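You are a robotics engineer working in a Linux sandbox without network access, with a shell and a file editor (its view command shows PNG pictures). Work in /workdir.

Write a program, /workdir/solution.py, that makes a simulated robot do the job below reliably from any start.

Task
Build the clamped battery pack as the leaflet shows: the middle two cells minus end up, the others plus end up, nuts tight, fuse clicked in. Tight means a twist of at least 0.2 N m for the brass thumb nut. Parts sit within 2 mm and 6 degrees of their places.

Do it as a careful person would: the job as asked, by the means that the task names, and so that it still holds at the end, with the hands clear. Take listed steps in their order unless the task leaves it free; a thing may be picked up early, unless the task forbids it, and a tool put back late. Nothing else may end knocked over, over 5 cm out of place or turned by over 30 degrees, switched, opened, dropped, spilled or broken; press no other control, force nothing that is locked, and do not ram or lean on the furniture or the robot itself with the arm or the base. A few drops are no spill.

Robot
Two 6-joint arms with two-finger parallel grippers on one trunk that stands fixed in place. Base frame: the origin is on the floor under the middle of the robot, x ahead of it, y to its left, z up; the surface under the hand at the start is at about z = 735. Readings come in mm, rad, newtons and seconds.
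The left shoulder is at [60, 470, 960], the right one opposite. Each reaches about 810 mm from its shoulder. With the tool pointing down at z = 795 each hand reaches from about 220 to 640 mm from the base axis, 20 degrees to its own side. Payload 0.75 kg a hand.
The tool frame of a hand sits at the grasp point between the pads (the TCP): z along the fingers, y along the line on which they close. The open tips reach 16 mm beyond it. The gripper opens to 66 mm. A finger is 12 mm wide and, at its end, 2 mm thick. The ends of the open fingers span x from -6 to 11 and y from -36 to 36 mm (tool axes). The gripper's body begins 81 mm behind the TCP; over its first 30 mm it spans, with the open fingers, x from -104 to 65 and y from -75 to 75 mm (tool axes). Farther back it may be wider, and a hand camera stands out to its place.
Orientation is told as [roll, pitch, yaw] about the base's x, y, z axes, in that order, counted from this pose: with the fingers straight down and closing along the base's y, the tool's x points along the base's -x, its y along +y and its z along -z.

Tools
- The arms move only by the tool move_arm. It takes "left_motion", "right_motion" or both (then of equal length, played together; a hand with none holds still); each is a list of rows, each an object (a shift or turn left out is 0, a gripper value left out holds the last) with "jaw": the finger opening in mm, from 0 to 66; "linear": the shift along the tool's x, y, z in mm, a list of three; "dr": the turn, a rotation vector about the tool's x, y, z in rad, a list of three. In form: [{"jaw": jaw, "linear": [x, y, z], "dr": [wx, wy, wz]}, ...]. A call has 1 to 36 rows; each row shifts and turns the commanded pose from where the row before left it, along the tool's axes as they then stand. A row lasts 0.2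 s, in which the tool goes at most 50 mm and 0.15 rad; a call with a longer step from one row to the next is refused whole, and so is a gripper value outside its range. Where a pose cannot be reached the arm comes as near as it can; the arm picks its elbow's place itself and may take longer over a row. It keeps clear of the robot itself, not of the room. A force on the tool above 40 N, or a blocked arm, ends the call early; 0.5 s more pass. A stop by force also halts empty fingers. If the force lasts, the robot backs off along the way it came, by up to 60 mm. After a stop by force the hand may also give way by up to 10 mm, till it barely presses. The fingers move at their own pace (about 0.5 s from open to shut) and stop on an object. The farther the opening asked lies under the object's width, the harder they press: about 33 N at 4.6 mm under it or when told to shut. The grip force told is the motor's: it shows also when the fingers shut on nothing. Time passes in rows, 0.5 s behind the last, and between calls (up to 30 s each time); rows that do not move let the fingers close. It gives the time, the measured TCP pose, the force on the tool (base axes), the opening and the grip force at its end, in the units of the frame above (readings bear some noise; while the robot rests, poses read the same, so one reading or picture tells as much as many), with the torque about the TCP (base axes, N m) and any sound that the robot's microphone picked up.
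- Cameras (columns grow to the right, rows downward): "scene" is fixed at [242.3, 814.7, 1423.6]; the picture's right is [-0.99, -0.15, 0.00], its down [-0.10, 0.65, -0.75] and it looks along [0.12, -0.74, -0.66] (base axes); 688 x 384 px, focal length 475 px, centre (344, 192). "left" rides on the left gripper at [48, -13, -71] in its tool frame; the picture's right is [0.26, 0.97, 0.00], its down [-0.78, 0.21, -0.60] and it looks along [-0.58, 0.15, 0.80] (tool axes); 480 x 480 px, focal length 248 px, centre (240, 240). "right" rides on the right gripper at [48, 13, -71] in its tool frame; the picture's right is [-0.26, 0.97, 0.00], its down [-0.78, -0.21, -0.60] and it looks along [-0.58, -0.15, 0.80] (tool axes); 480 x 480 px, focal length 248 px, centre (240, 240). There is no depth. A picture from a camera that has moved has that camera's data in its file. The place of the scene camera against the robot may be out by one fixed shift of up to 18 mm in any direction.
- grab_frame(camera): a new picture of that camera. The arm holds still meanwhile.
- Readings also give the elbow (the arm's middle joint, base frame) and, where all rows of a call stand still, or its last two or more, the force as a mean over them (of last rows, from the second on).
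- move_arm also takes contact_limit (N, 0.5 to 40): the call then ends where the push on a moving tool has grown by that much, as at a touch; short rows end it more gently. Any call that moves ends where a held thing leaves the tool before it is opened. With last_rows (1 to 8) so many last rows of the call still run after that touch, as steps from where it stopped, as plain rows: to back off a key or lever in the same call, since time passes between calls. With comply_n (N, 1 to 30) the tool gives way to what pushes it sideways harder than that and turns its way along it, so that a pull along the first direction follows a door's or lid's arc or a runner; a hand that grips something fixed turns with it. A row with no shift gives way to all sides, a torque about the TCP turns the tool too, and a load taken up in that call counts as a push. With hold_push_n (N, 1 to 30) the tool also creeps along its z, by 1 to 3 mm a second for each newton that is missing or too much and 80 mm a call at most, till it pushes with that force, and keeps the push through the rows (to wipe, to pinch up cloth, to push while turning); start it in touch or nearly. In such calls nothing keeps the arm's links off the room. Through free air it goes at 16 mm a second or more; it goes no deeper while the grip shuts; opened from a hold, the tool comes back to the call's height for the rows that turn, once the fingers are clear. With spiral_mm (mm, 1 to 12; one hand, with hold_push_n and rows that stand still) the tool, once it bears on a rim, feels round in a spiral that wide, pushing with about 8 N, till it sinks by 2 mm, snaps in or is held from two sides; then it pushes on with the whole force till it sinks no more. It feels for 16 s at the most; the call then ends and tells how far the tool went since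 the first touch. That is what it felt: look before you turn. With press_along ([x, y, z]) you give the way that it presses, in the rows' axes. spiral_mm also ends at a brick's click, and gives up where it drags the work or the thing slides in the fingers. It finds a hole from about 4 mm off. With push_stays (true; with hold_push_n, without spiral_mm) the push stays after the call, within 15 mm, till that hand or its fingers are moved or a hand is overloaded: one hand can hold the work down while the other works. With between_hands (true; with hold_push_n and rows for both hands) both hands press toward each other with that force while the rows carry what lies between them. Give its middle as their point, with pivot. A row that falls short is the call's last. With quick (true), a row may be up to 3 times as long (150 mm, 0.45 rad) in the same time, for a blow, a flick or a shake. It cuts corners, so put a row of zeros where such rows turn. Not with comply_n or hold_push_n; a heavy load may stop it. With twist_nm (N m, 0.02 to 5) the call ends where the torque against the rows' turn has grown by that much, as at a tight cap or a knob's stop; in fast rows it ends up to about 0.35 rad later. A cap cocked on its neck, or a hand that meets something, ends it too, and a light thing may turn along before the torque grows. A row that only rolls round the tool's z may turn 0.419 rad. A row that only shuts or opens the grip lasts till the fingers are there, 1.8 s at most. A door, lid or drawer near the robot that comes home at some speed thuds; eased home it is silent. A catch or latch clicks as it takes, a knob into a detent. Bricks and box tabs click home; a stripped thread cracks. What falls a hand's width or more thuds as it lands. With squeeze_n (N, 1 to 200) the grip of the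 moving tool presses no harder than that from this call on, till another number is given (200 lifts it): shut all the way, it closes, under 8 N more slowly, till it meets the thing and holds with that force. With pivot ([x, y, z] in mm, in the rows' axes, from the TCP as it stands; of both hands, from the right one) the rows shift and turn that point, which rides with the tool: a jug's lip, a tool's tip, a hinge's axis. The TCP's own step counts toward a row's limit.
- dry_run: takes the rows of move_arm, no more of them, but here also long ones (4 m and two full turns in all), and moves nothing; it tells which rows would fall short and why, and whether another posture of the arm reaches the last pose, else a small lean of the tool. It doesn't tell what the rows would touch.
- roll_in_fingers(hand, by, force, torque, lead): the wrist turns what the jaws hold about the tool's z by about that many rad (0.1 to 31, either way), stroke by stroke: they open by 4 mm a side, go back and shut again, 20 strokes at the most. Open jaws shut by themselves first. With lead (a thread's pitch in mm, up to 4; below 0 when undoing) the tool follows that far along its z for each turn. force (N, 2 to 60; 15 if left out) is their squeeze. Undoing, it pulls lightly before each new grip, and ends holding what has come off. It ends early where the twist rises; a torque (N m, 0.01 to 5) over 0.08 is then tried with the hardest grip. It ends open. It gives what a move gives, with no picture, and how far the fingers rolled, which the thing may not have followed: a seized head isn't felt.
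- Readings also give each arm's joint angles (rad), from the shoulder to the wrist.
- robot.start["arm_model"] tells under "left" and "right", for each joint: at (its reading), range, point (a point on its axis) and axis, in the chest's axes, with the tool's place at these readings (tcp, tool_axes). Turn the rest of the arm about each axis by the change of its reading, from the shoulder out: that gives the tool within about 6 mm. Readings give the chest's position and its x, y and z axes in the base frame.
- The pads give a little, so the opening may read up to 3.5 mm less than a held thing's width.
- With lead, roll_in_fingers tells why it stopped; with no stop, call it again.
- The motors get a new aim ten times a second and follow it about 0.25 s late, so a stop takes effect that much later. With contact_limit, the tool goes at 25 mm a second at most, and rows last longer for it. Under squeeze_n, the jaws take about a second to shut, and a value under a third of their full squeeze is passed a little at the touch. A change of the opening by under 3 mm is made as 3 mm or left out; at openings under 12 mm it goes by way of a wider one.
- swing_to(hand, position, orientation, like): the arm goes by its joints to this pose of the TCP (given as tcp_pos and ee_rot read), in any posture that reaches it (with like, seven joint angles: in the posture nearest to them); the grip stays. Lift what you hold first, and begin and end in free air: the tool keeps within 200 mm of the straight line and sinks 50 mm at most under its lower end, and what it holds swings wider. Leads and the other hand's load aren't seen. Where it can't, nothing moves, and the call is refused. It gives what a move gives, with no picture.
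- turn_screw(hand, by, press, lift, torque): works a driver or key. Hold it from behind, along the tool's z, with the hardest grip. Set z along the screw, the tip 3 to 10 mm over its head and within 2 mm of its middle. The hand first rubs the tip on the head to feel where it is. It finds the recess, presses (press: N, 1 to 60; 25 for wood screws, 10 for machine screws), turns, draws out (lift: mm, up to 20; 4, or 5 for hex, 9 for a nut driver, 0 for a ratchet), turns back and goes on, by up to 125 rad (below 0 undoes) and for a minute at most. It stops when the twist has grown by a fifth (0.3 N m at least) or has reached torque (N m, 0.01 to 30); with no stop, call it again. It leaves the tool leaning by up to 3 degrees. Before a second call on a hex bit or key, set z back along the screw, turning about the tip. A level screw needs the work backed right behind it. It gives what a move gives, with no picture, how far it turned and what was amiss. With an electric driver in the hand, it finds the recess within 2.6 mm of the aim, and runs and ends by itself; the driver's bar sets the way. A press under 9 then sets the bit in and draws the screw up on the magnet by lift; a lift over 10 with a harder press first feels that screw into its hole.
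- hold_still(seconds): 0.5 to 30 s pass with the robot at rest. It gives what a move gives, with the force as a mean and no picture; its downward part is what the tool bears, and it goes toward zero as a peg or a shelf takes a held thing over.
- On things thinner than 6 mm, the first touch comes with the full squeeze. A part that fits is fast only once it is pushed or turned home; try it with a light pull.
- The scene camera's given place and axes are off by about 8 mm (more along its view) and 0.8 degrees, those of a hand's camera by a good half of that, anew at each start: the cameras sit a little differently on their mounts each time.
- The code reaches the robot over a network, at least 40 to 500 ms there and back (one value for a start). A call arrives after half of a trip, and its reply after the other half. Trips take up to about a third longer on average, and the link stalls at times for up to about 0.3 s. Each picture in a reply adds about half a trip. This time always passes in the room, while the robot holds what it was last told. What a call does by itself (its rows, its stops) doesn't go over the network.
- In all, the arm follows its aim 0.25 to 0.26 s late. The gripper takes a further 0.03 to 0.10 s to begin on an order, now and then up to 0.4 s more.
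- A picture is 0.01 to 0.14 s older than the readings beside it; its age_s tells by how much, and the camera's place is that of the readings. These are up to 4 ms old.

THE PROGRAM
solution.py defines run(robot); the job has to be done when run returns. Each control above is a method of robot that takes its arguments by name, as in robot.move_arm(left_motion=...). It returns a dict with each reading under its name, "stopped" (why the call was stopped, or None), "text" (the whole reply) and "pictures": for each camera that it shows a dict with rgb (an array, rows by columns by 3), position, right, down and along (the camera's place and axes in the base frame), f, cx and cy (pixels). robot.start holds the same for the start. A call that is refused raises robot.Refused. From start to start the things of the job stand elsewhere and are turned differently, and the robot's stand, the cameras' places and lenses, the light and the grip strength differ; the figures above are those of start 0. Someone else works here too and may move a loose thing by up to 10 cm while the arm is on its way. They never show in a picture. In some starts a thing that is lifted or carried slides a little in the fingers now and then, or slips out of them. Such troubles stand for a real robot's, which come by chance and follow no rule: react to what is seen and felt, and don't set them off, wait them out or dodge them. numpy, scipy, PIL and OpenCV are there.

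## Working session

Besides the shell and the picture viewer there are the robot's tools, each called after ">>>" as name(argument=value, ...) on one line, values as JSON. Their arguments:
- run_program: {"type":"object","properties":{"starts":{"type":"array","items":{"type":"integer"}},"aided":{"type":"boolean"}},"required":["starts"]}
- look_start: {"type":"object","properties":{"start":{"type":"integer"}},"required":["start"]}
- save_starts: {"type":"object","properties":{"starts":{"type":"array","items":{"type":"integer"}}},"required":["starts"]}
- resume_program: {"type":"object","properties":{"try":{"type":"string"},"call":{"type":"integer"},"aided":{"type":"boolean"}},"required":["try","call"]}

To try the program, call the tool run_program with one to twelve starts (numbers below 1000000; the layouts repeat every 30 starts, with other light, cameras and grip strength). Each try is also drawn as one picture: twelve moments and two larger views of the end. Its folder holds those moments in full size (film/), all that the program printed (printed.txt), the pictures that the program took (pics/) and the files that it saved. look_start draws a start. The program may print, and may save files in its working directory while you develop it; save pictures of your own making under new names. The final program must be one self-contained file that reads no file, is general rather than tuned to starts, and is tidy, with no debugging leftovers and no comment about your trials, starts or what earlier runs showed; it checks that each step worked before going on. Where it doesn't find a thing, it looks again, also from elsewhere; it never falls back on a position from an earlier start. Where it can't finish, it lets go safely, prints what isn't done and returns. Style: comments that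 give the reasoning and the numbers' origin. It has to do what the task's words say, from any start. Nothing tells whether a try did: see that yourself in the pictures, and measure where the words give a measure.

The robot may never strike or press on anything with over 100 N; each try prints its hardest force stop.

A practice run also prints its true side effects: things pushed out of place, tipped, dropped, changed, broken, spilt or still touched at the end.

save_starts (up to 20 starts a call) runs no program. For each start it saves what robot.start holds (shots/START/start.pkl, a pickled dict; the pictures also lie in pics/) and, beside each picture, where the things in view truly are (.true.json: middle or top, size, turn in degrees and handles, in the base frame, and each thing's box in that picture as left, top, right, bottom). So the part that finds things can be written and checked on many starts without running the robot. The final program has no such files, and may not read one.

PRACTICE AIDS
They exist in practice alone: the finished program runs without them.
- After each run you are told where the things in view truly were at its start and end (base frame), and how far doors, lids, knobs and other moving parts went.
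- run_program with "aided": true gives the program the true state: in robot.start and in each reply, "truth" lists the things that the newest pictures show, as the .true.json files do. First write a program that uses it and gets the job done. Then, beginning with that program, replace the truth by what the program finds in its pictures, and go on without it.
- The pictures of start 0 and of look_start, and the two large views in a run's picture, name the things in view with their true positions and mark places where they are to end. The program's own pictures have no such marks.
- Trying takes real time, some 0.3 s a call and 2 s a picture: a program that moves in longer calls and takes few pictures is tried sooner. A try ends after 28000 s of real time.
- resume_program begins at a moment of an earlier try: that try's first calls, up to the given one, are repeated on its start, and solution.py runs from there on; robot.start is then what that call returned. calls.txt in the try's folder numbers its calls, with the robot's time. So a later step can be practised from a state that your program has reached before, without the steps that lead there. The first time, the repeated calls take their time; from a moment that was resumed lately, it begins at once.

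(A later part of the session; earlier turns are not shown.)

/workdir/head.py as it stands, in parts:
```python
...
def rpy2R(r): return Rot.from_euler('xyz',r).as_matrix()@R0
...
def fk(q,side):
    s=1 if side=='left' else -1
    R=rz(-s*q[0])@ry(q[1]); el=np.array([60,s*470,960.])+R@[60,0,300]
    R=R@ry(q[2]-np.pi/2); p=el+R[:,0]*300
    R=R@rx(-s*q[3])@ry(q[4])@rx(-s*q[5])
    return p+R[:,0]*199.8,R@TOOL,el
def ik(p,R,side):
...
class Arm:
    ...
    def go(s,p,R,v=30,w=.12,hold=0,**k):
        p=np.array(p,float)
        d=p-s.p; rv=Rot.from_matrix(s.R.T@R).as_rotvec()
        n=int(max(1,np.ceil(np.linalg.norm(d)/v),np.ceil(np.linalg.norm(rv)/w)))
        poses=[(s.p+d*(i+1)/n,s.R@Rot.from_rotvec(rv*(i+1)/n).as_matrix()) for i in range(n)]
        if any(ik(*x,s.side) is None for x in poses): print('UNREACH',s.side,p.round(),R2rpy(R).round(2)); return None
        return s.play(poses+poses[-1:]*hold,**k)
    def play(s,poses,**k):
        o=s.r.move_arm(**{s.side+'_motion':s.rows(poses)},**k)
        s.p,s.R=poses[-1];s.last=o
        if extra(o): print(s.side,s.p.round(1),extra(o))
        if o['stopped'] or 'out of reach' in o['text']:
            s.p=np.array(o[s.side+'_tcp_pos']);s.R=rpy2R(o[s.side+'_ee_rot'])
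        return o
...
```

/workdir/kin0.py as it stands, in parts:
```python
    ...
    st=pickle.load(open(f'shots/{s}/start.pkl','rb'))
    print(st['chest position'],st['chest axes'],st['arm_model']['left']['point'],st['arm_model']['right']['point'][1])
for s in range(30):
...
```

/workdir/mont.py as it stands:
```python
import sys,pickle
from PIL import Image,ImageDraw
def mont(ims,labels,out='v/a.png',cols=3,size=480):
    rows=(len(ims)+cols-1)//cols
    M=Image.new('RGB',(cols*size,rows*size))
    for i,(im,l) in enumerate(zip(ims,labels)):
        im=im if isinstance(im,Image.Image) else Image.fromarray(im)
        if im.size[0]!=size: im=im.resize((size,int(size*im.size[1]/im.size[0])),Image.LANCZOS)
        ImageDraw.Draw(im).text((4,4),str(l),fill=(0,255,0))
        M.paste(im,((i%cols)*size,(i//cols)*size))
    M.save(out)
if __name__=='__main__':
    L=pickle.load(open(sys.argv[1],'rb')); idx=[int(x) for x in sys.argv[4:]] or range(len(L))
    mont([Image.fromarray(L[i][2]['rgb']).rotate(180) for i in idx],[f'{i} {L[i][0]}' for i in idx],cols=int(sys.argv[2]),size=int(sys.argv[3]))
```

View /workdir/v/a.png

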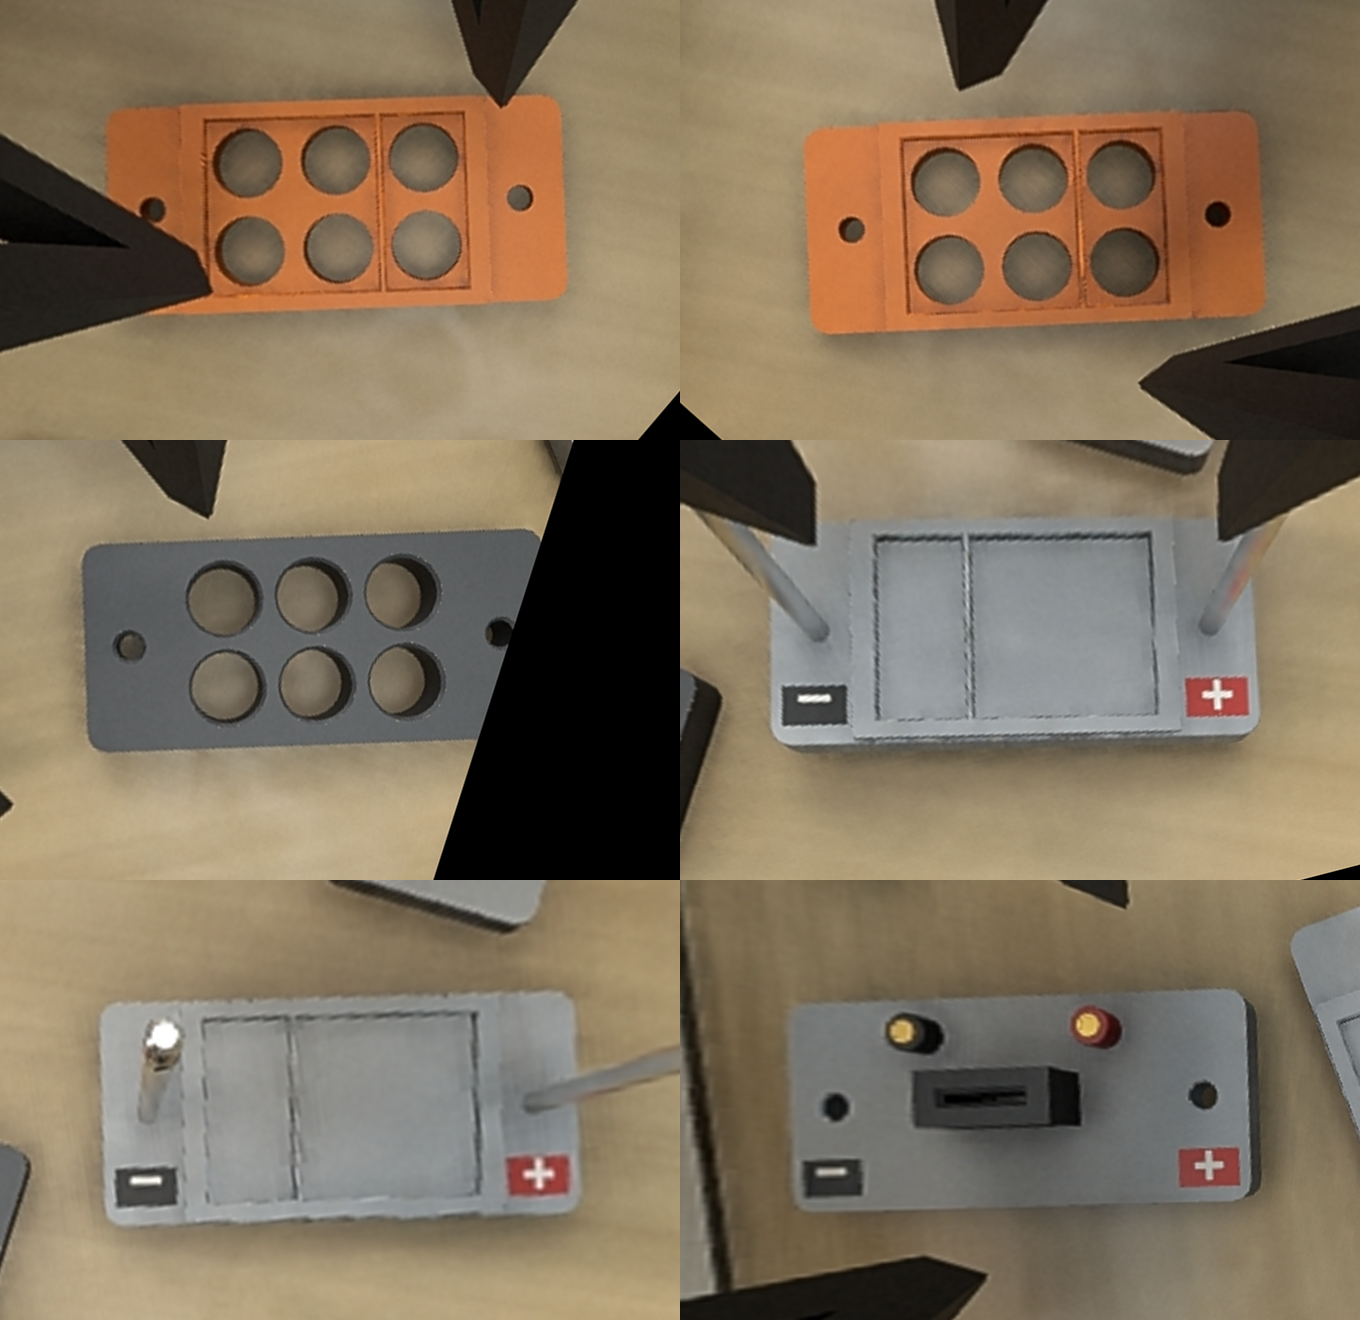

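```bash
cd /workdir; mkdir -p src; cat > src/a_geom.py <<'EOF'
import math

import cv2
import numpy as np
from scipy.spatial.transform import Rotation

# ---------------------------------------------------------------------------
# Geometry.  Lengths are in mm, angles in rad, poses are 4 x 4 matrices.
# ---------------------------------------------------------------------------
DEG = math.pi / 180
X, Y, Z = np.eye(3)
TABLE = 735.0                              # height of the bench, from the task
POINT_DOWN = np.diag([-1.0, 1.0, -1.0])    # the tool's axes at roll = pitch = yaw = 0
norm, inv = np.linalg.norm, np.linalg.inv


def rot(vector):
    return cv2.Rodrigues(np.asarray(vector, float))[0]


def rotvec(matrix):
    return Rotation.from_matrix(matrix[:3, :3]).as_rotvec()


def pose(place=(0, 0, 0), axes=None):
    out = np.eye(4)
    out[:3, 3] = place
    if axes is not None:
        out[:3, :3] = axes
    return out


def flat(x, y, z=0.0, yaw=0.0):
    """Pose of a thing that stands level."""
    return pose((x, y, z), rot(Z * yaw))


def carry(frame, points):
    return np.asarray(points, float) @ frame[:3, :3].T + frame[:3, 3]


def step(six):
    """Pose of a shift (first three numbers) and a turn (last three)."""
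    return pose(six[:3], rot(six[3:]))


def unstep(frame):
    return np.r_[frame[:3, 3], rotvec(frame)]


def yaw_of(frame):
    return math.atan2(frame[1, 0], frame[0, 0])


def wrap(angle):
    return (angle + math.pi) % (2 * math.pi) - math.pi


def unit(vector):
    return vector / np.maximum(norm(vector, axis=-1, keepdims=True), 1e-9)


def angle_between(a, b):
    return math.acos(np.clip(unit(a) @ unit(b), -1, 1))


def between(a, b, share):
    """The pose that lies this share of the way from a to b."""
    return a @ step(unstep(inv(a) @ b) * share)


def spread(shift, turn):
    """Information matrix of a pose known to these standard deviations (one or three each)."""
    return np.diag(1 / np.r_[np.broadcast_to(shift, 3), np.broadcast_to(turn, 3)] ** 2)
EOF
cat > vis0.py <<'EOF'
exec(open('/workdir/src/a_geom.py').read())
class Shape:
    def __init__(s):
        s.edges=np.zeros((0,13)); s.cyls=[]; s.boxes=[]; s.posts=[]
    def add(s,p,t,a,b,w=1.):
        n=len(p); s.edges=np.vstack([s.edges,np.c_[p,np.broadcast_to(t,(n,3)),np.broadcast_to(a,(n,3)),np.broadcast_to(b,(n,3)),np.full(n,w)]]); return s
    def line(s,p,q,a=Z,b=Z,w=1.,gap=2.5):
        p,q=np.array(p,float),np.array(q,float); n=max(2,int(norm(q-p)/gap+.37))
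        return s.add(p+np.outer((np.arange(n)+1)/(n+1),q-p),unit(q-p),a,b,w)
    def rect(s,x0,x1,y0,y1,z,w=1.,gap=2.5):
        c=[(x0,y0,z),(x1,y0,z),(x1,y1,z),(x0,y1,z)]
        for i in range(4): s.line(c[i-1],c[i],w=w,gap=gap)
        return s
    def ring(s,x,y,r,z,w=1.,up=1,wall=0):
        n=max(12,int(2.2*r+.37)); a=np.arange(n)*2*np.pi/n; o=np.c_[np.cos(a),np.sin(a),0*a]
        return s.add(o*r+[x,y,z],np.cross(Z,o),Z*up if up else o,o if wall else Z*up,w)
    def block(s,x,y,hx,hy,z0,z1,r=0,w=1.,foot=.3,gap=2.5):
        for d,e,hd,he in((X,Y,hx,hy),(-X,Y,hx,hy),(Y,X,hy,hx),(-Y,X,hy,hx)):
            m=np.array([x,y,0])+d*hd
            s.line(m-e*(he-r)+Z*z1,m+e*(he-r)+Z*z1,d,Z,w,gap)
            if foot: s.line(m-e*(he-r)+Z*z0,m+e*(he-r)+Z*z0,d,d,foot,gap)
        if not r:
            for i in(1,-1):
                for j in(1,-1): s.line((x+i*hx,y+j*hy,z0),(x+i*hx,y+j*hy,z1),i*X,j*Y,w*.6,gap)
        s.boxes.append((x-hx,y-hy,z0,x+hx,y+hy,z1)); return s
    def post(s,x,y,r,z0,z1,w=1.,foot=.3,top=1.):
        s.cyls.append((x,y,r,z0,z1,w)); s.posts.append((x,y,r,z0,z1))
        if top: s.ring(x,y,r,z1,top,wall=1)
        if foot: s.ring(x,y,r,z0,foot,up=0,wall=1)
        return s
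    def samples(s,eye):
        e=s.edges; v=unit(eye-e[:,:3]); vis=np.maximum((v*e[:,6:9]).sum(1),(v*e[:,9:12]).sum(1))>.08
        P,T,W,V=[e[:,:3]],[e[:,3:6]],[e[:,12]],[vis]
        for x,y,r,z0,z1,w in s.cyls:
            d=eye[:2]-[x,y]; a=math.atan2(d[1],d[0]); h=math.acos(min(1,r/norm(d))); n=max(2,int((z1-z0)/2.5+.37))
            for b in(a+h,a-h):
                P.append(np.c_[np.full(n,x+r*math.cos(b)),np.full(n,y+r*math.sin(b)),z0+(z1-z0)*(np.arange(n)+1)/(n+1)]);T.append(np.tile(Z,(n,1)));W.append(np.full(n,w));V.append(np.full(n,h>.3))
        return np.vstack(P),np.vstack(T),np.concatenate(W),np.concatenate(V)
    def hides(s,P,eye,grow=-.4):
        D=eye-P; D[np.abs(D)<1e-6]=1e-6; out=np.zeros(len(P),bool)
        for b in s.boxes:
            t0,t1=(np.array(b[:3])-grow-P)/D,(np.array(b[3:])+grow-P)/D
            out|=np.maximum(np.minimum(t0,t1).max(1),0)<np.minimum(np.maximum(t0,t1).min(1),1)
        for x,y,r,z0,z1 in s.posts:
            o=P[:,:2]-[x,y]; a=(D[:,:2]**2).sum(1); b=(o*D[:,:2]).sum(1); q=b*b-a*((o*o).sum(1)-(r+grow)**2); h=np.sqrt(np.maximum(q,0))
            t0,t1=(z0-grow-P[:,2])/D[:,2],(z1+grow-P[:,2])/D[:,2]
            out|=(q>0)&(np.maximum.reduce([(-b-h)/a,np.minimum(t0,t1),0*a])<np.minimum.reduce([(-b+h)/a,np.maximum(t0,t1),0*a+1]))
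        return out
class View:
    def __init__(s,p,mask=None):
        s.rgb=p['rgb']; s.f=p['f']; s.c=np.array([p['cx'],p['cy']])-.5
        A=np.array([p['right'],p['down'],p['along']]).T; u,_,vt=np.linalg.svd(A)
        s.told=pose(p['position'],u@vt)
        im=cv2.GaussianBlur(s.rgb.astype('f4'),(0,0),.6)
        s.im=cv2.transform(im,np.array([[.33,.34,.33],[1,-1,0],[.4,.4,-.8]],'f4'))
        s.mask=np.zeros(im.shape[:2],bool) if mask is None else mask
    def px(s,P): return P[...,:2]/np.maximum(P[...,2:],1)*s.f+s.c
    def free(s,uv,m=3):
        h,w=s.mask.shape; ok=(uv[:,0]>m)&(uv[:,0]<w-1-m)&(uv[:,1]>m)&(uv[:,1]<h-1-m)
        i=np.where(ok[:,None],uv+.5,0).astype(int); return ok&~s.mask[i[:,1],i[:,0]]
    def outline(s,shape,T):
        eye=inv(T)[:3,3]; P,Tn,W,V=shape.samples(eye); V&=~shape.hides(P,eye)
        C=carry(T,P); uv=s.px(C); t=s.px(C+Tn@T[:3,:3].T*.1)-uv
        V&=s.free(uv)&(C[:,2]>10); n=unit(t)[:,::-1]*[1,-1]
        return P,uv,n,W,V
    def seek(s,uv,n,reach):
        k=np.arange(-2*reach-3,2*reach+4)*.5; t=n[:,::-1]*[1,-1]; prof=0
        for o in(-1,0,1):
            g=((uv+t*o)[:,None]+n[:,None]*k[:,None]).astype('f4'); prof=prof+cv2.remap(s.im,g[...,0],g[...,1],cv2.INTER_CUBIC,borderMode=cv2.BORDER_REPLICATE)/3
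        g=norm(prof[:,2:]-prof[:,:-2],axis=2); k=k[2:-2]; m=g[:,1:-1]
        sc=np.where((m>=g[:,:-2])&(m>g[:,2:]),np.sqrt(m)*np.exp(-.7*(k/reach)**2),0); j=sc.argmax(1); i=np.arange(len(j))
        a,b,c=g[i,j],g[i,j+1],g[i,j+2]; d=k[j]+.25*(a-c)/np.minimum(a-2*b+c,-1e-6)
        return np.where(sc[i,j]>0,d,0),np.where(sc[i,j]>0,b,0)
    def fit(s,shape,T,prior=None,reaches=(6,4,3,2,2,2)):
        T0=T; prior=spread(30,.3) if prior is None else prior
        for reach in reaches:
            P,uv,n,W,V=s.outline(shape,T); idx=np.flatnonzero(V)
            if len(idx)<8: return None
            P,uv,n,W=P[V],uv[V],n[V],W[V]; d,g=s.seek(uv,n,reach); goal=(uv*n).sum(1)+d; w0=W*g**2/(g**2+25)
            for it in range(3):
                C=carry(T,P); r=goal-(s.px(C)*n).sum(1)
                G=np.c_[n,-(n*C[:,:2]).sum(1)/C[:,2]]*(s.f/C[:,2:])@T[:3,:3]; J=np.c_[G,np.cross(P,G)]
                w=w0/(1+(r/(.25*reach))**2)/.8**2
                H=J.T@(J*w[:,None]); T=T@step(np.linalg.solve(H+prior,J.T@(w*r)-prior@unstep(inv(T0)@T)))
        return dict(T=T,H=H,idx=idx,n=n,goal=goal,w=w,r=r,good=(W*((abs(r)<1)&(g>4))).sum()/W.sum())
    def search(s,shape,T,span=24,turn=.15):
        P,uv,n,W,V=s.outline(shape,T); V=np.flatnonzero(V)[::2]; P,n,W=P[V],n[V],W[V]
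        im=cv2.GaussianBlur(s.im,(0,0),1.2); gx,gy=cv2.Sobel(im,-1,1,0)/8,cv2.Sobel(im,-1,0,1)/8
        xx,yy,xy=(gx*gx).sum(2),(gy*gy).sum(2),(gx*gy).sum(2); m=(xx+yy+6)*~s.mask+1e9*s.mask
        A,B=(xx-yy)/m,2*xy/m; c2,s2=n[:,0]**2-n[:,1]**2,2*n[:,0]*n[:,1]; best=(-1,T)
        g=np.stack(np.meshgrid(*[np.arange(-span,span+.1,1.5)]*2,[0.]),-1).reshape(-1,1,3)
        for dz in(-12,-6,0,6):
          for a in np.arange(-turn,turn+.001,.03):
            uv=s.px(carry(T,P@rot(Z*a).T+g+Z*dz)).astype('f4'); sc=((cv2.remap(A,uv,None,1)*c2+cv2.remap(B,uv,None,1)*s2)*W).sum(1)/W.sum()
            if sc.max()>best[0]: best=(sc.max(),T@flat(*g[sc.argmax(),0,:2],dz,a))
        return best
    def draw(s,shape,T,k=3,crop=True):
        P,uv,n,W,V=s.outline(shape,T); uv=uv[V]
        lo=np.maximum(uv.min(0)-12,0).astype(int); side=int((np.minimum(uv.max(0)+12,480)-lo).max()); 
        M=np.array([[1,0,-lo[0]],[0,1,-lo[1]]])*(k*160/side); im=cv2.warpAffine(s.rgb,M,(k*160,k*160),flags=cv2.INTER_CUBIC)
        for p in uv@M[:,:2].T+M[:,2]: cv2.circle(im,tuple((p*16).astype(int)),14,(0,255,0),-1,cv2.LINE_AA,4)
        return im
CELLS=[(x,y) for x in(-24,0,24) for y in(-12,12)]
def lower(d):
    s=Shape().block(0,0,62,d['hy'],0,12,r=5)
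    for x,y in CELLS: s.ring(x*d['pitch']/24,y*d['pitchy']/24,d['rc'],12)
    for x in(-1,1): s.ring(x*d['rod'],0,d['rh'],12)
    return s
def upper(d):
    s=Shape().block(0,0,62,d['hy'],0,d['z'],r=5)
    s.edges=s.edges[(abs(s.edges[:,0])>42)|(s.edges[:,2]<1)]
    for y in(-1,1): s.line((-40,y*d['hy2'],d['z2']),(40,y*d['hy2'],d['z2']),Y*y,Z)
    for x,y in CELLS: s.ring(x*d['pitch']/24,y*d['pitchy']/24,d['rc'],d['zc'])
    for x in(-1,1): s.ring(x*d['rod'],0,d['rh'],d['z'])
    return s
def labels(s,d):
    for x in(-1,1): s.rect(x*d['l0'],x*d['l1'],d['l2'],d['l3'],d['z'],gap=1.5)
def base(d):
    s=Shape().block(0,0,62,d['hy'],0,d['z'],r=5)
    s.edges=s.edges[(abs(s.edges[:,0])>42)|(s.edges[:,2]<1)]
    for y in(-1,1): s.line((-40,y*d['hy2'],d['z2']),(40,y*d['hy2'],d['z2']),Y*y,Z)
    labels(s,d)
    for x in(-1,1): s.post(x*d['rod'],0,d['rr'],d['z'],d['zt'],w=.6,foot=0,top=.5)
    s.rect(-d['px'],d['px'],-d['py'],d['py'],d['z2'],w=.3)
    return s
def term(d):
    s=Shape().block(0,0,62,d['hy'],0,d['z'],r=5); labels(s,d)
    for x in(-1,1): s.ring(x*d['rod'],0,d['rh'],d['z']); s.post(x*d['tx'],d['ty'],d['tr'],d['z'],d['tz'],top=.3)
    s.block(0,d['by'],d['bx'],d['bw'],d['z'],d['bz'],foot=1,gap=1.5); s.rect(-d['sx'],d['sx'],d['by']-d['sy'],d['by']+d['sy'],d['bz'],gap=1.5,w=.5)
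    return s
def dark_mask(rgb):
    g=cv2.GaussianBlur(rgb.max(2),(0,0),1.5); m=(g<62).astype('u1'); m=cv2.morphologyEx(m,cv2.MORPH_OPEN,np.ones((5,5)))
    n,l=cv2.connectedComponents(m); k=set(l[330:,0])|set(l[330:,-1]); k.discard(0)
    return cv2.dilate(np.isin(l,list(k)).astype('u1'),np.ones((9,9)))>0
def measure(make,d,free,items,rounds=4):
    for _ in range(rounds):
        Hs=np.eye(len(free))*.5; gs=np.zeros(len(free))
        for it in items:
            v=it[0]; sh=make(d); f=v.fit(sh,it[1],reaches=(3,2,2)); T=it[1]=f['T']; it[2:]=[f]
            def res(sh,T): return (v.px(carry(T,sh.samples(inv(T)[:3,3])[0][f['idx']]))*f['n']).sum(1)
            r0=res(sh,T); Jp=np.array([(res(make({**d,k:d[k]+1e-4}),T)-r0)/1e-4 for k in free]).T
            if abs(Jp).max()>100: print('skip'); continue
            Jt=np.array([(res(sh,T@step(e*1e-5))-r0)/1e-5 for e in np.eye(6)]).T; w=np.sqrt(f['w'])[:,None]
            Jp=Jp*w; Jt=Jt*w; Jp=Jp-Jt@np.linalg.lstsq(Jt,Jp,rcond=None)[0]
            Hs+=Jp.T@Jp; gs+=Jp.T@(w[:,0]*(f['goal']-r0))
        for k,x in zip(free,np.linalg.solve(Hs,gs)): d[k]+=x
    print({k:f'{d[k]:.2f}±{e:.2f}' for k,e in zip(free,np.sqrt(np.diag(inv(Hs))))}); print([(round(i[2]['good'],2),round(np.median(abs(i[2]['r'])),2)) for i in items].__repr__().replace('np.float64',''))
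EOF
cat > m1.py <<'EOF'
import pickle
from vis0 import *
from mont import mont
L=pickle.load(open('runs/006_start0/log.pkl','rb'))
lab=dict(l0=43.5,l1=59.5,l2=-25,l3=-15)
jobs=[('upper',upper,dict(hy=28,hy2=28,z=7.5,z2=9,zc=7.5,pitch=24,pitchy=24,rc=9.3,rod=50,rh=3.5),range(6),flat(534,332,735,-77*DEG)),
('lower',lower,dict(hy=28,pitch=24,pitchy=24,rc=10,rod=50,rh=3.8),range(6,12),flat(407,290,735,-100*DEG)),
('base',base,dict(hy=28,hy2=29,z=8,z2=9.5,rod=50,rr=3,zt=102,px=36,py=24,**lab),range(16,27),flat(447,146,735,-80*DEG)),
('term',term,dict(hy=28,z=8,rod=50,rh=3.5,tx=24,ty=19,tr=4.5,tz=16,by=0,bx=17,bw=7,bz=19,sx=11,sy=2,**lab),[16,18,19,20,21,24,25,26,27,28,29,31],flat(567,121,735,172*DEG))]
ims=[];out=[]
for name,make,d,idx,W in jobs:
    items=[]
    for i in idx:
        v=View(L[i][2],dark_mask(L[i][2]['rgb'])); sh=make(d); sc,T=v.search(sh,inv(v.told)@W); f=v.fit(sh,T,spread(30,.1)); items.append([v,f['T']])
    print(name); measure(make,d,list(d),items)
    for i,it in zip(idx,items):
        e=unstep(W@inv(it[1])@inv(it[0].told)); C=W@inv(it[1]); print(i,(C[:3,3]-it[0].told[:3,3]).round(1),(e[3:]/DEG).round(1)); out.append((i,name,it[1],it[2]['H'],it[2]['good']))
    ims+=[it[0].draw(make(d),it[1]) for it in (items[1],items[-4],items[-1])]
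mont(ims,['']*12,cols=4,size=360); pickle.dump(out,open('fits006.pkl','wb'))
EOF
time python3 m1.py
```

```text
upper
{'hy': '28.03±0.06', 'hy2': '28.06±0.05', 'z': '6.65±0.32', 'z2': '8.67±0.30', 'zc': '6.62±0.31', 'pitch': '23.98±0.04', 'pitchy': '23.99±0.06', 'rc': '9.49±0.02', 'rod': '49.97±0.07', 'rh': '3.48±0.04'}
[((1.0), (0.06)), ((1.0), (0.06)), ((1.0), (0.05)), ((1.0), (0.07)), ((1.0), (0.04)), ((1.0), (0.06))]
0 [-7.8  1.3  9.6] [-0.4 -0.9 -2.1]
1 [-10.9   2.2   7.7] [ 0.  -1.  -2.4]
2 [-7.3 -3.3  9.9] [-0.2 -1.2 -1.9]
3 [-9.9 -5.6  8.3] [-0.1 -0.9 -2.4]
4 [-4.2  5.   9.8] [-0.3 -0.6 -2.5]
5 [-5.7  8.   7.9] [ 0.1 -1.  -2.5]
lower
{'hy': '27.96±0.05', 'pitch': '23.99±0.05', 'pitchy': '23.99±0.08', 'rc': '10.02±0.03', 'rod': '49.91±0.10', 'rh': '4.13±0.06'}
[((0.98), (0.25)), ((0.94), (0.17)), ((0.96), (0.19)), ((0.96), (0.12)), ((0.93), (0.19)), ((0.93), (0.21))]
6 [ 2.1  6.4 12.1] [-1.   1.8 -2.9]
7 [-4.3  8.4 11.1] [ 0.2 -0.  -2.5]
8 [-8.6  4.4  8.8] [-1.2 -1.3 -2.3]
9 [-9.8  0.2  9.6] [ 0.7 -0.2 -2.3]
10 [-9.7 -0.9  9.5] [-0.7 -2.  -2. ]
11 [-11.2  -4.    7.9] [-0.6 -1.4 -2.5]
base
{'hy': '29.05±0.05', 'hy2': '28.29±0.04', 'z': '0.77±0.28', 'z2': '2.87±0.26', 'rod': '50.18±0.07', 'rr': '2.81±0.03', 'zt': '92.22±0.38', 'px': '35.63±0.08', 'py': '24.19±0.07', 'l0': '43.14±0.06', 'l1': '59.15±0.06', 'l2': '-24.13±0.06', 'l3': '-14.09±0.06'}
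[((0.95), (0.15)), ((0.98), (0.14)), ((0.96), (0.14)), ((0.94), (0.15)), ((0.93), (0.15)), ((0.98), (0.11)), ((0.96), (0.13)), ((0.98), (0.15)), ((0.99), (0.14)), ((0.99), (0.13)), ((0.98), (0.11))]
16 [-11.4   0.7   1.2] [-0.9 -1.6 -1.2]
17 [-13.2  -0.9  -1.3] [-0.4 -1.3 -1.5]
18 [-7.  -4.5  2.3] [-0.8 -1.1 -1. ]
19 [-9.6 -7.2  1.7] [-0.9 -0.7 -1.5]
20 [-4.9  4.4  1.5] [-0.6 -0.5 -1.4]
21 [-7.6  5.2  0.3] [-0.1 -0.9 -1.4]
22 [-0.2  5.2  1.8] [-0.5 -0.5 -1.7]
23 [-0.3  7.1  0.5] [-0.  -1.  -1.5]
24 [-21.4   2.2  -6.7] [-1.2 -4.3 -1.9]
25 [-4.8  2.9  2.7] [-1.4  3.9 -1.3]
26 [-29.5  -1.8  -7. ] [ 0.7 -8.3 -0.4]
term
{'hy': '27.95±0.05', 'z': '7.76±0.16', 'rod': '49.96±0.09', 'rh': '3.50±0.05', 'tx': '24.06±0.13', 'ty': '18.52±0.09', 'tr': '4.27±0.07', 'tz': '14.87±0.26', 'by': '0.03±0.05', 'bx': '16.91±0.06', 'bw': '7.04±0.03', 'bz': '18.66±0.19', 'sx': '11.24±0.24', 'sy': '1.92±0.08', 'l0': '42.93±0.08', 'l1': '58.92±0.08', 'l2': '-23.95±0.07', 'l3': '-13.94±0.06'}
[((0.98), (0.1)), ((0.97), (0.06)), ((0.91), (0.09)), ((0.99), (0.11)), ((0.97), (0.1)), ((0.94), (0.1)), ((0.91), (0.09)), ((0.95), (0.11)), ((0.94), (0.11)), ((0.95), (0.12)), ((0.91), (0.1)), ((0.97), (0.09))]
16 [-7.5  1.6  9.4] [-1.2 -0.8 -1.4]
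18 [-4.7 -6.8 10.3] [-0.3 -0.6 -1.1]
19 [-9.1 -7.   6.8] [-0.7 -0.9 -1.7]
20 [-5.   2.6  8.3] [-0.2 -0.8 -1.7]
21 [-6.3  4.6  9.6] [ 0.2 -0.7 -1.8]
24 [-10.9  -0.4   7.1] [-0.7 -0.8 -1.8]
25 [-10.7  -1.2   7.5] [-0.6 -0.8 -1.8]
26 [-8.5 -0.6  8.7] [-0.8 -1.  -1.5]
27 [-9.  4.  6.] [ 0.3 -1.1 -1.7]
28 [-10.2   4.8   4.4] [ 0.3 -1.1 -1.8]
29 [-3.   7.9  6.6] [ 0.3 -1.4 -1.6]
31 [-11.5  -2.1   5.7] [-0.1 -0.9 -1.8]
real	0m22.932s
user	0m22.122s
sys	0m3.698s
```

View /workdir/v/a.png

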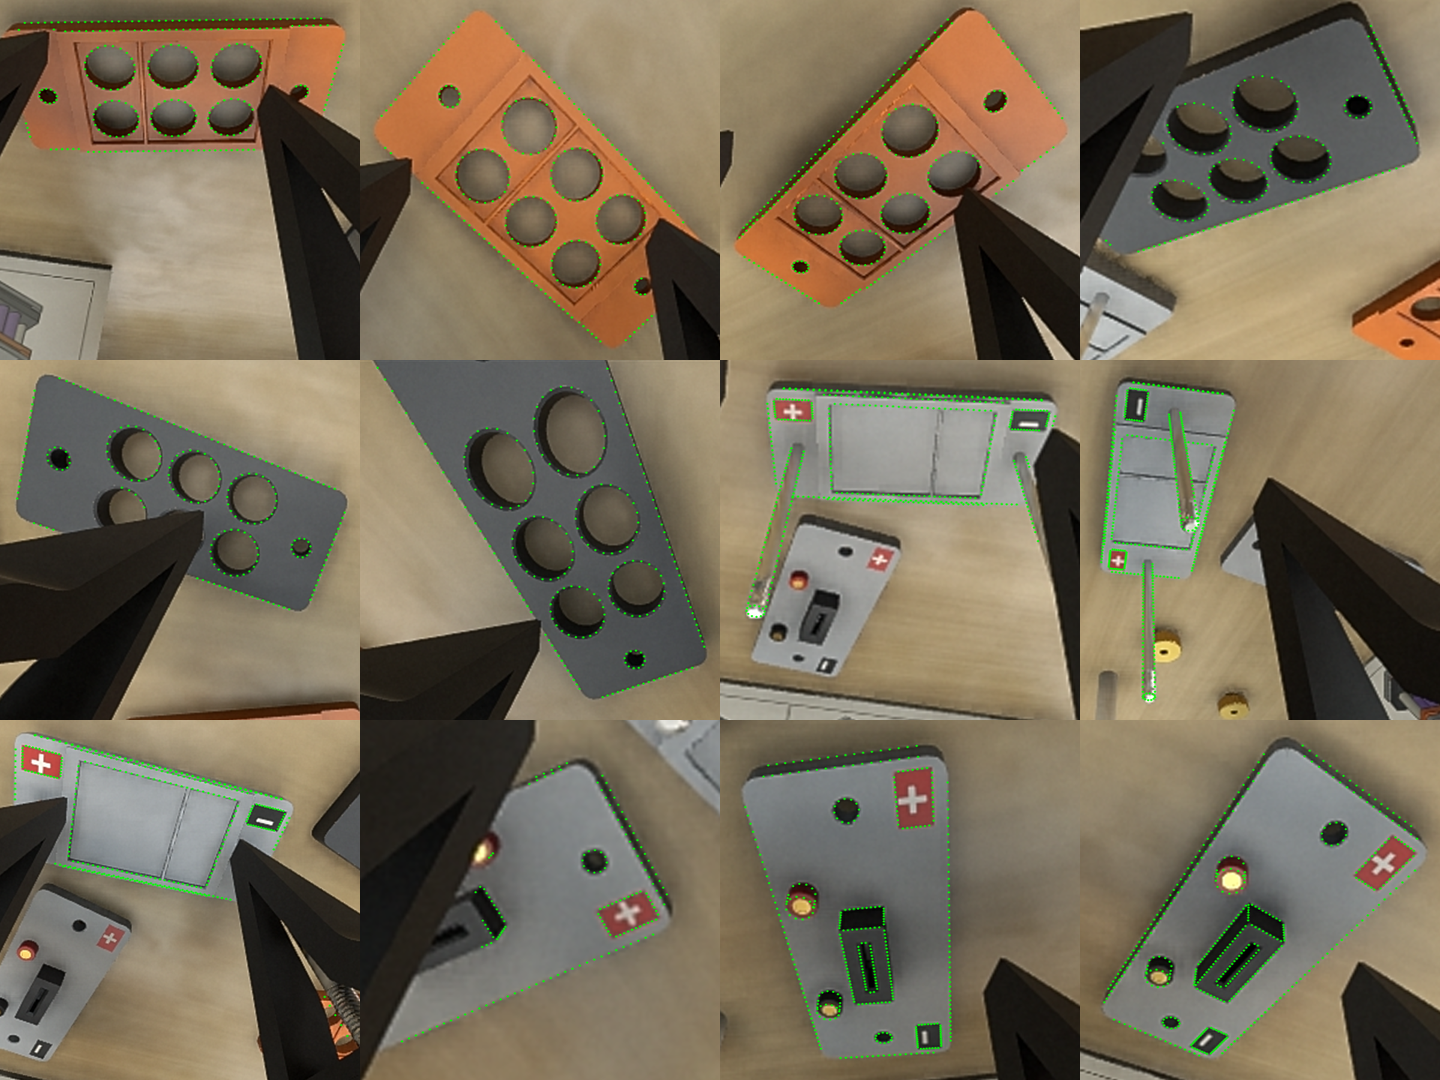

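```bash
cd /workdir
cat head.py > solution.py; cat >> solution.py <<'EOF'
def run(robot):
    rng=np.random.default_rng(int(abs(robot.start['left_tcp_pos'][0]*10)))
    A={s:Arm(robot,s) for s in('left','right')}
    D=[]
    def snap(a,tag):
        g=robot.grab_frame(camera=a.side); p=g['pictures'][a.side]
        D.append(dict(tag=tag,side=a.side,pic=p,o={k:v for k,v in a.last.items() if k not in('pictures','truth')},cmd=(a.p,a.R),truth=g['truth']))
    T={t['name']:t for t in robot.start['truth']}
    print(T.keys())
    for s,sg in(('left',1),('right',-1)): A[s].go([330,sg*400,1050],rpy2R([0,0,0]))
    for s,sg in(('left',1),('right',-1)):
        a=A[s]
        for j in (66,50,36,24,66):
            a.last=robot.move_arm(**{s+'_motion':[{'jaw':j}]}); snap(a,'jaw')
        names=['pack base','terminal plate','lower cell frame','upper cell frame']
        n=0
        while n<22:
            c=np.array(T[names[rng.integers(4)]]['centre']); c[2]=740
            R=rot_tilt=rpy2R([rng.uniform(-.5,.5),rng.uniform(-.5,.4),rng.uniform(-2.4,2.4)])
            al=R@np.array([-.58+.25,.15*sg,.8+.15]); al/=np.linalg.norm(al)
            if al[2]>-.6: continue
            cam=c-al*rng.uniform(200,260)/-al[2]; p=cam-R@[48,-13*sg,-71]
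            if p[2]<890 or p[0]>600 or cam[0]>620 or p[0]<230: continue
            q=ik(p,R,s)
            if q is None or q[4]<.35: continue
            q0=ik(a.p,a.R,s); k=int(np.ceil(max(np.abs(q-q0).sum()/.13,np.linalg.norm(p-a.p)/25)))
            if k>35: continue
            path=[fk(q0+(q-q0)*(i+1)/k,s)[:2] for i in range(k)]
            if min(x[0][2] for x in path)<885: continue
            try: a.play(path+path[-1:])
            except robot.Refused as e: print(e); continue
            snap(a,'far'); n+=1
            if n in(8,16):
                for i in range(16):
                    q=q+rng.normal(size=6)*[.003,.003,.003,.008,.008,.008]*rng.choice([.6,1.5,3])
                    if ik(*fk(q,s)[:2],s) is None: break
                    a.play([fk(q,s)[:2]]); snap(a,'small')
        a.go([330,sg*400,1050],rpy2R([0,0,0])) or print(robot.swing_to(hand=s,position=[330,sg*400,1050],orientation=[0,0,0])['text'])
    pickle.dump(D,open('log.pkl','wb'))
EOF
```

```text
(no output)
```

>>> run_program(starts=[9,22,27], aided=true)

```text
start 9: the program ran to its end; ended at 353 s after 240 calls; force stops 0; side effects: none; picture: runs/007_start9/film.png
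truly, at the start (base frame, mm): pack base middle [464.0, -21.0, 786.0], turned -93.0 degrees; narrow copper plate middle [301.0, 294.0, 749.0], turned -87.0 degrees; wide copper plate middle [303.0, 244.0, 749.0], turned -87.0 degrees; wide copper plate middle [307.0, 176.0, 749.0], turned -87.0 degrees; narrow copper plate middle [310.0, 122.0, 749.0], turned -87.0 degrees; lower cell frame middle [419.0, 174.0, 741.0], turned -94.0 degrees; pack cell middle [297.0, -112.0, 771.0], turned -98.0 degrees; pack cell middle [333.0, -160.0, 771.0], turned -98.0 degrees; pack cell middle [285.0, -196.0, 771.0], turned -98.0 degrees; pack cell middle [339.0, -119.0, 771.0], turned -98.0 degrees; pack cell middle [291.0, -154.0, 771.0], turned -98.0 degrees; pack cell middle [327.0, -202.0, 771.0], turned -98.0 degrees; spacer sleeve middle [507.0, -220.0, 758.0], turned -56.0 degrees; spacer sleeve middle [362.0, -9.0, 758.0], turned 159.0 degrees; upper cell frame middle [503.0, 234.0, 740.0], turned -97.0 degrees; terminal plate middle [581.0, 69.0, 744.0], turned -15.0 degrees
truly, at the end (base frame, mm): pack base middle [464.0, -21.0, 786.0], turned -93.0 degrees; narrow copper plate middle [301.0, 294.0, 749.0], turned -87.0 degrees; wide copper plate middle [303.0, 244.0, 749.0], turned -87.0 degrees; wide copper plate middle [307.0, 176.0, 749.0], turned -87.0 degrees; narrow copper plate middle [310.0, 122.0, 749.0], turned -87.0 degrees; lower cell frame middle [419.0, 174.0, 741.0], turned -94.0 degrees; pack cell middle [333.0, -160.0, 771.0], turned -98.0 degrees; pack cell middle [285.0, -196.0, 771.0], turned -98.0 degrees; pack cell middle [291.0, -154.0, 771.0], turned -98.0 degrees; pack cell middle [327.0, -202.0, 771.0], turned -98.0 degrees; spacer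 sleeve middle [507.0, -220.0, 758.0], turned -56.0 degrees; spacer sleeve middle [362.0, -9.0, 758.0], turned 159.0 degrees; upper cell frame middle [503.0, 234.0, 740.0], turned -97.0 degrees; terminal plate middle [581.0, 69.0, 744.0], turned -15.0 degrees; brass thumb nut middle [582.0, -44.0, 742.0], turned -57.0 degrees; brass thumb nut middle [550.0, -163.0, 742.0], turned -53.0 degrees
dict_keys(['pack base', 'narrow copper plate', 'wide copper plate', 'lower cell frame', 'pack cell', 'spacer sleeve', 'upper cell frame', 'terminal plate'])

start 22: the program ran to its end; ended at 378 s after 240 calls; force stops 0; side effects: none; picture: runs/007_start22/film.png
truly, at the start (base frame, mm): pack base middle [372.0, 19.0, 786.0], turned -41.0 degrees; narrow copper plate middle [310.0, 319.0, 749.0], turned -97.0 degrees; wide copper plate middle [304.0, 270.0, 749.0], turned -97.0 degrees; wide copper plate middle [296.0, 202.0, 749.0], turned -97.0 degrees; narrow copper plate middle [290.0, 149.0, 749.0], turned -97.0 degrees; lower cell frame middle [403.0, 170.0, 741.0], turned -108.0 degrees; pack cell middle [319.0, -123.0, 771.0], turned -60.0 degrees; pack cell middle [376.0, -139.0, 771.0], turned -60.0 degrees; pack cell middle [360.0, -196.0, 771.0], turned -60.0 degrees; pack cell middle [355.0, -102.0, 771.0], turned -60.0 degrees; pack cell middle [340.0, -159.0, 771.0], turned -60.0 degrees; pack cell middle [397.0, -175.0, 771.0], turned -60.0 degrees; spacer sleeve middle [262.0, -184.0, 758.0], turned 142.0 degrees; spacer sleeve middle [274.0, 17.0, 758.0], turned 11.0 degrees; upper cell frame middle [560.0, 225.0, 740.0], turned -116.0 degrees; terminal plate middle [523.0, -31.0, 744.0], turned -6.0 degrees
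truly, at the end (base frame, mm): pack base middle [372.0, 19.0, 786.0], turned -41.0 degrees; narrow copper plate middle [310.0, 319.0, 749.0], turned -97.0 degrees; wide copper plate middle [304.0, 270.0, 749.0], turned -97.0 degrees; wide copper plate middle [296.0, 202.0, 749.0], turned -97.0 degrees; narrow copper plate middle [290.0, 149.0, 749.0], turned -97.0 degrees; lower cell frame middle [403.0, 170.0, 741.0], turned -108.0 degrees; pack cell middle [319.0, -123.0, 771.0], turned -60.0 degrees; pack cell middle [376.0, -139.0, 771.0], turned -60.0 degrees; pack cell middle [360.0, -196.0, 771.0], turned -60.0 degrees; pack cell middle [355.0, -102.0, 771.0], turned -60.0 degrees; pack cell middle [340.0, -159.0, 771.0], turned -60.0 degrees; pack cell middle [397.0, -175.0, 771.0], turned -60.0 degrees; spacer sleeve middle [262.0, -184.0, 758.0], turned 142.0 degrees; spacer sleeve middle [274.0, 17.0, 758.0], turned 11.0 degrees; upper cell frame middle [560.0, 225.0, 740.0], turned -116.0 degrees; terminal plate middle [523.0, -31.0, 744.0], turned -6.0 degrees
dict_keys(['pack base', 'narrow copper plate', 'wide copper plate', 'lower cell frame', 'pack cell', 'spacer sleeve', 'upper cell frame', 'terminal plate'])

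start 27: the program ran to its end; ended at 343 s after 240 calls; force stops 0; side effects: none; picture: runs/007_start27/film.png
truly, at the start (base frame, mm): pack base middle [438.0, 42.0, 786.0], turned 53.0 degrees; narrow copper plate middle [302.0, 312.0, 749.0], turned -80.0 degrees; wide copper plate middle [310.0, 263.0, 749.0], turned -80.0 degrees; wide copper plate middle [322.0, 196.0, 749.0], turned -80.0 degrees; narrow copper plate middle [331.0, 143.0, 749.0], turned -80.0 degrees; lower cell frame middle [294.0, -30.0, 741.0], turned 111.0 degrees; pack cell middle [330.0, -170.0, 771.0], turned -89.0 degrees; pack cell middle [373.0, -212.0, 771.0], turned -89.0 degrees; pack cell middle [332.0, -254.0, 771.0], turned -89.0 degrees; pack cell middle [372.0, -170.0, 771.0], turned -89.0 degrees; pack cell middle [331.0, -212.0, 771.0], turned -89.0 degrees; pack cell middle [374.0, -254.0, 771.0], turned -89.0 degrees; spacer sleeve middle [383.0, -98.0, 758.0], turned -153.0 degrees; spacer sleeve middle [541.0, -197.0, 758.0], turned 126.0 degrees; upper cell frame middle [538.0, 241.0, 740.0], turned -95.0 degrees; terminal plate middle [581.0, -9.0, 744.0], turned -16.0 degrees
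truly, at the end (base frame, mm): pack base middle [438.0, 42.0, 786.0], turned 53.0 degrees; narrow copper plate middle [302.0, 312.0, 749.0], turned -80.0 degrees; wide copper plate middle [310.0, 263.0, 749.0], turned -80.0 degrees; wide copper plate middle [322.0, 196.0, 749.0], turned -80.0 degrees; narrow copper plate middle [331.0, 143.0, 749.0], turned -80.0 degrees; lower cell frame middle [294.0, -30.0, 741.0], turned 111.0 degrees; pack cell middle [330.0, -170.0, 771.0], turned -89.0 degrees; pack cell middle [373.0, -212.0, 771.0], turned -89.0 degrees; pack cell middle [332.0, -254.0, 771.0], turned -89.0 degrees; pack cell middle [372.0, -170.0, 771.0], turned -89.0 degrees; pack cell middle [331.0, -212.0, 771.0], turned -89.0 degrees; pack cell middle [374.0, -254.0, 771.0], turned -89.0 degrees; spacer sleeve middle [383.0, -98.0, 758.0], turned -153.0 degrees; spacer sleeve middle [541.0, -197.0, 758.0], turned 126.0 degrees; upper cell frame middle [538.0, 241.0, 740.0], turned -95.0 degrees; terminal plate middle [581.0, -9.0, 744.0], turned -16.0 degrees
dict_keys(['pack base', 'narrow copper plate', 'wide copper plate', 'lower cell frame', 'pack cell', 'spacer sleeve', 'upper cell frame', 'terminal plate'])
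```

```bash
ls -la --time-style=full-iso /workdir/runs/*/log.pkl; df -h /workdir
```

```text
-rw-r--r-- 1 agent agent 31900908 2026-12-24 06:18:16.632045356 +0000 /workdir/runs/005_start0/log.pkl
-rw-r--r-- 1 agent agent 40225098 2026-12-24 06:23:03.928032454 +0000 /workdir/runs/006_start0/log.pkl
-rw-r--r-- 1 agent agent 82115077 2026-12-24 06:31:41.224009223 +0000 /workdir/runs/007_start22/log.pkl
-rw-r--r-- 1 agent agent 82114595 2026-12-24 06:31:30.644009698 +0000 /workdir/runs/007_start27/log.pkl
-rw-r--r-- 1 agent agent 82114575 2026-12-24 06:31:30.552009702 +0000 /workdir/runs/007_start9/log.pkl
Filesystem      Size  Used Avail Use% Mounted on
/dev/vda        252G  2.0G   80G   3% /
```

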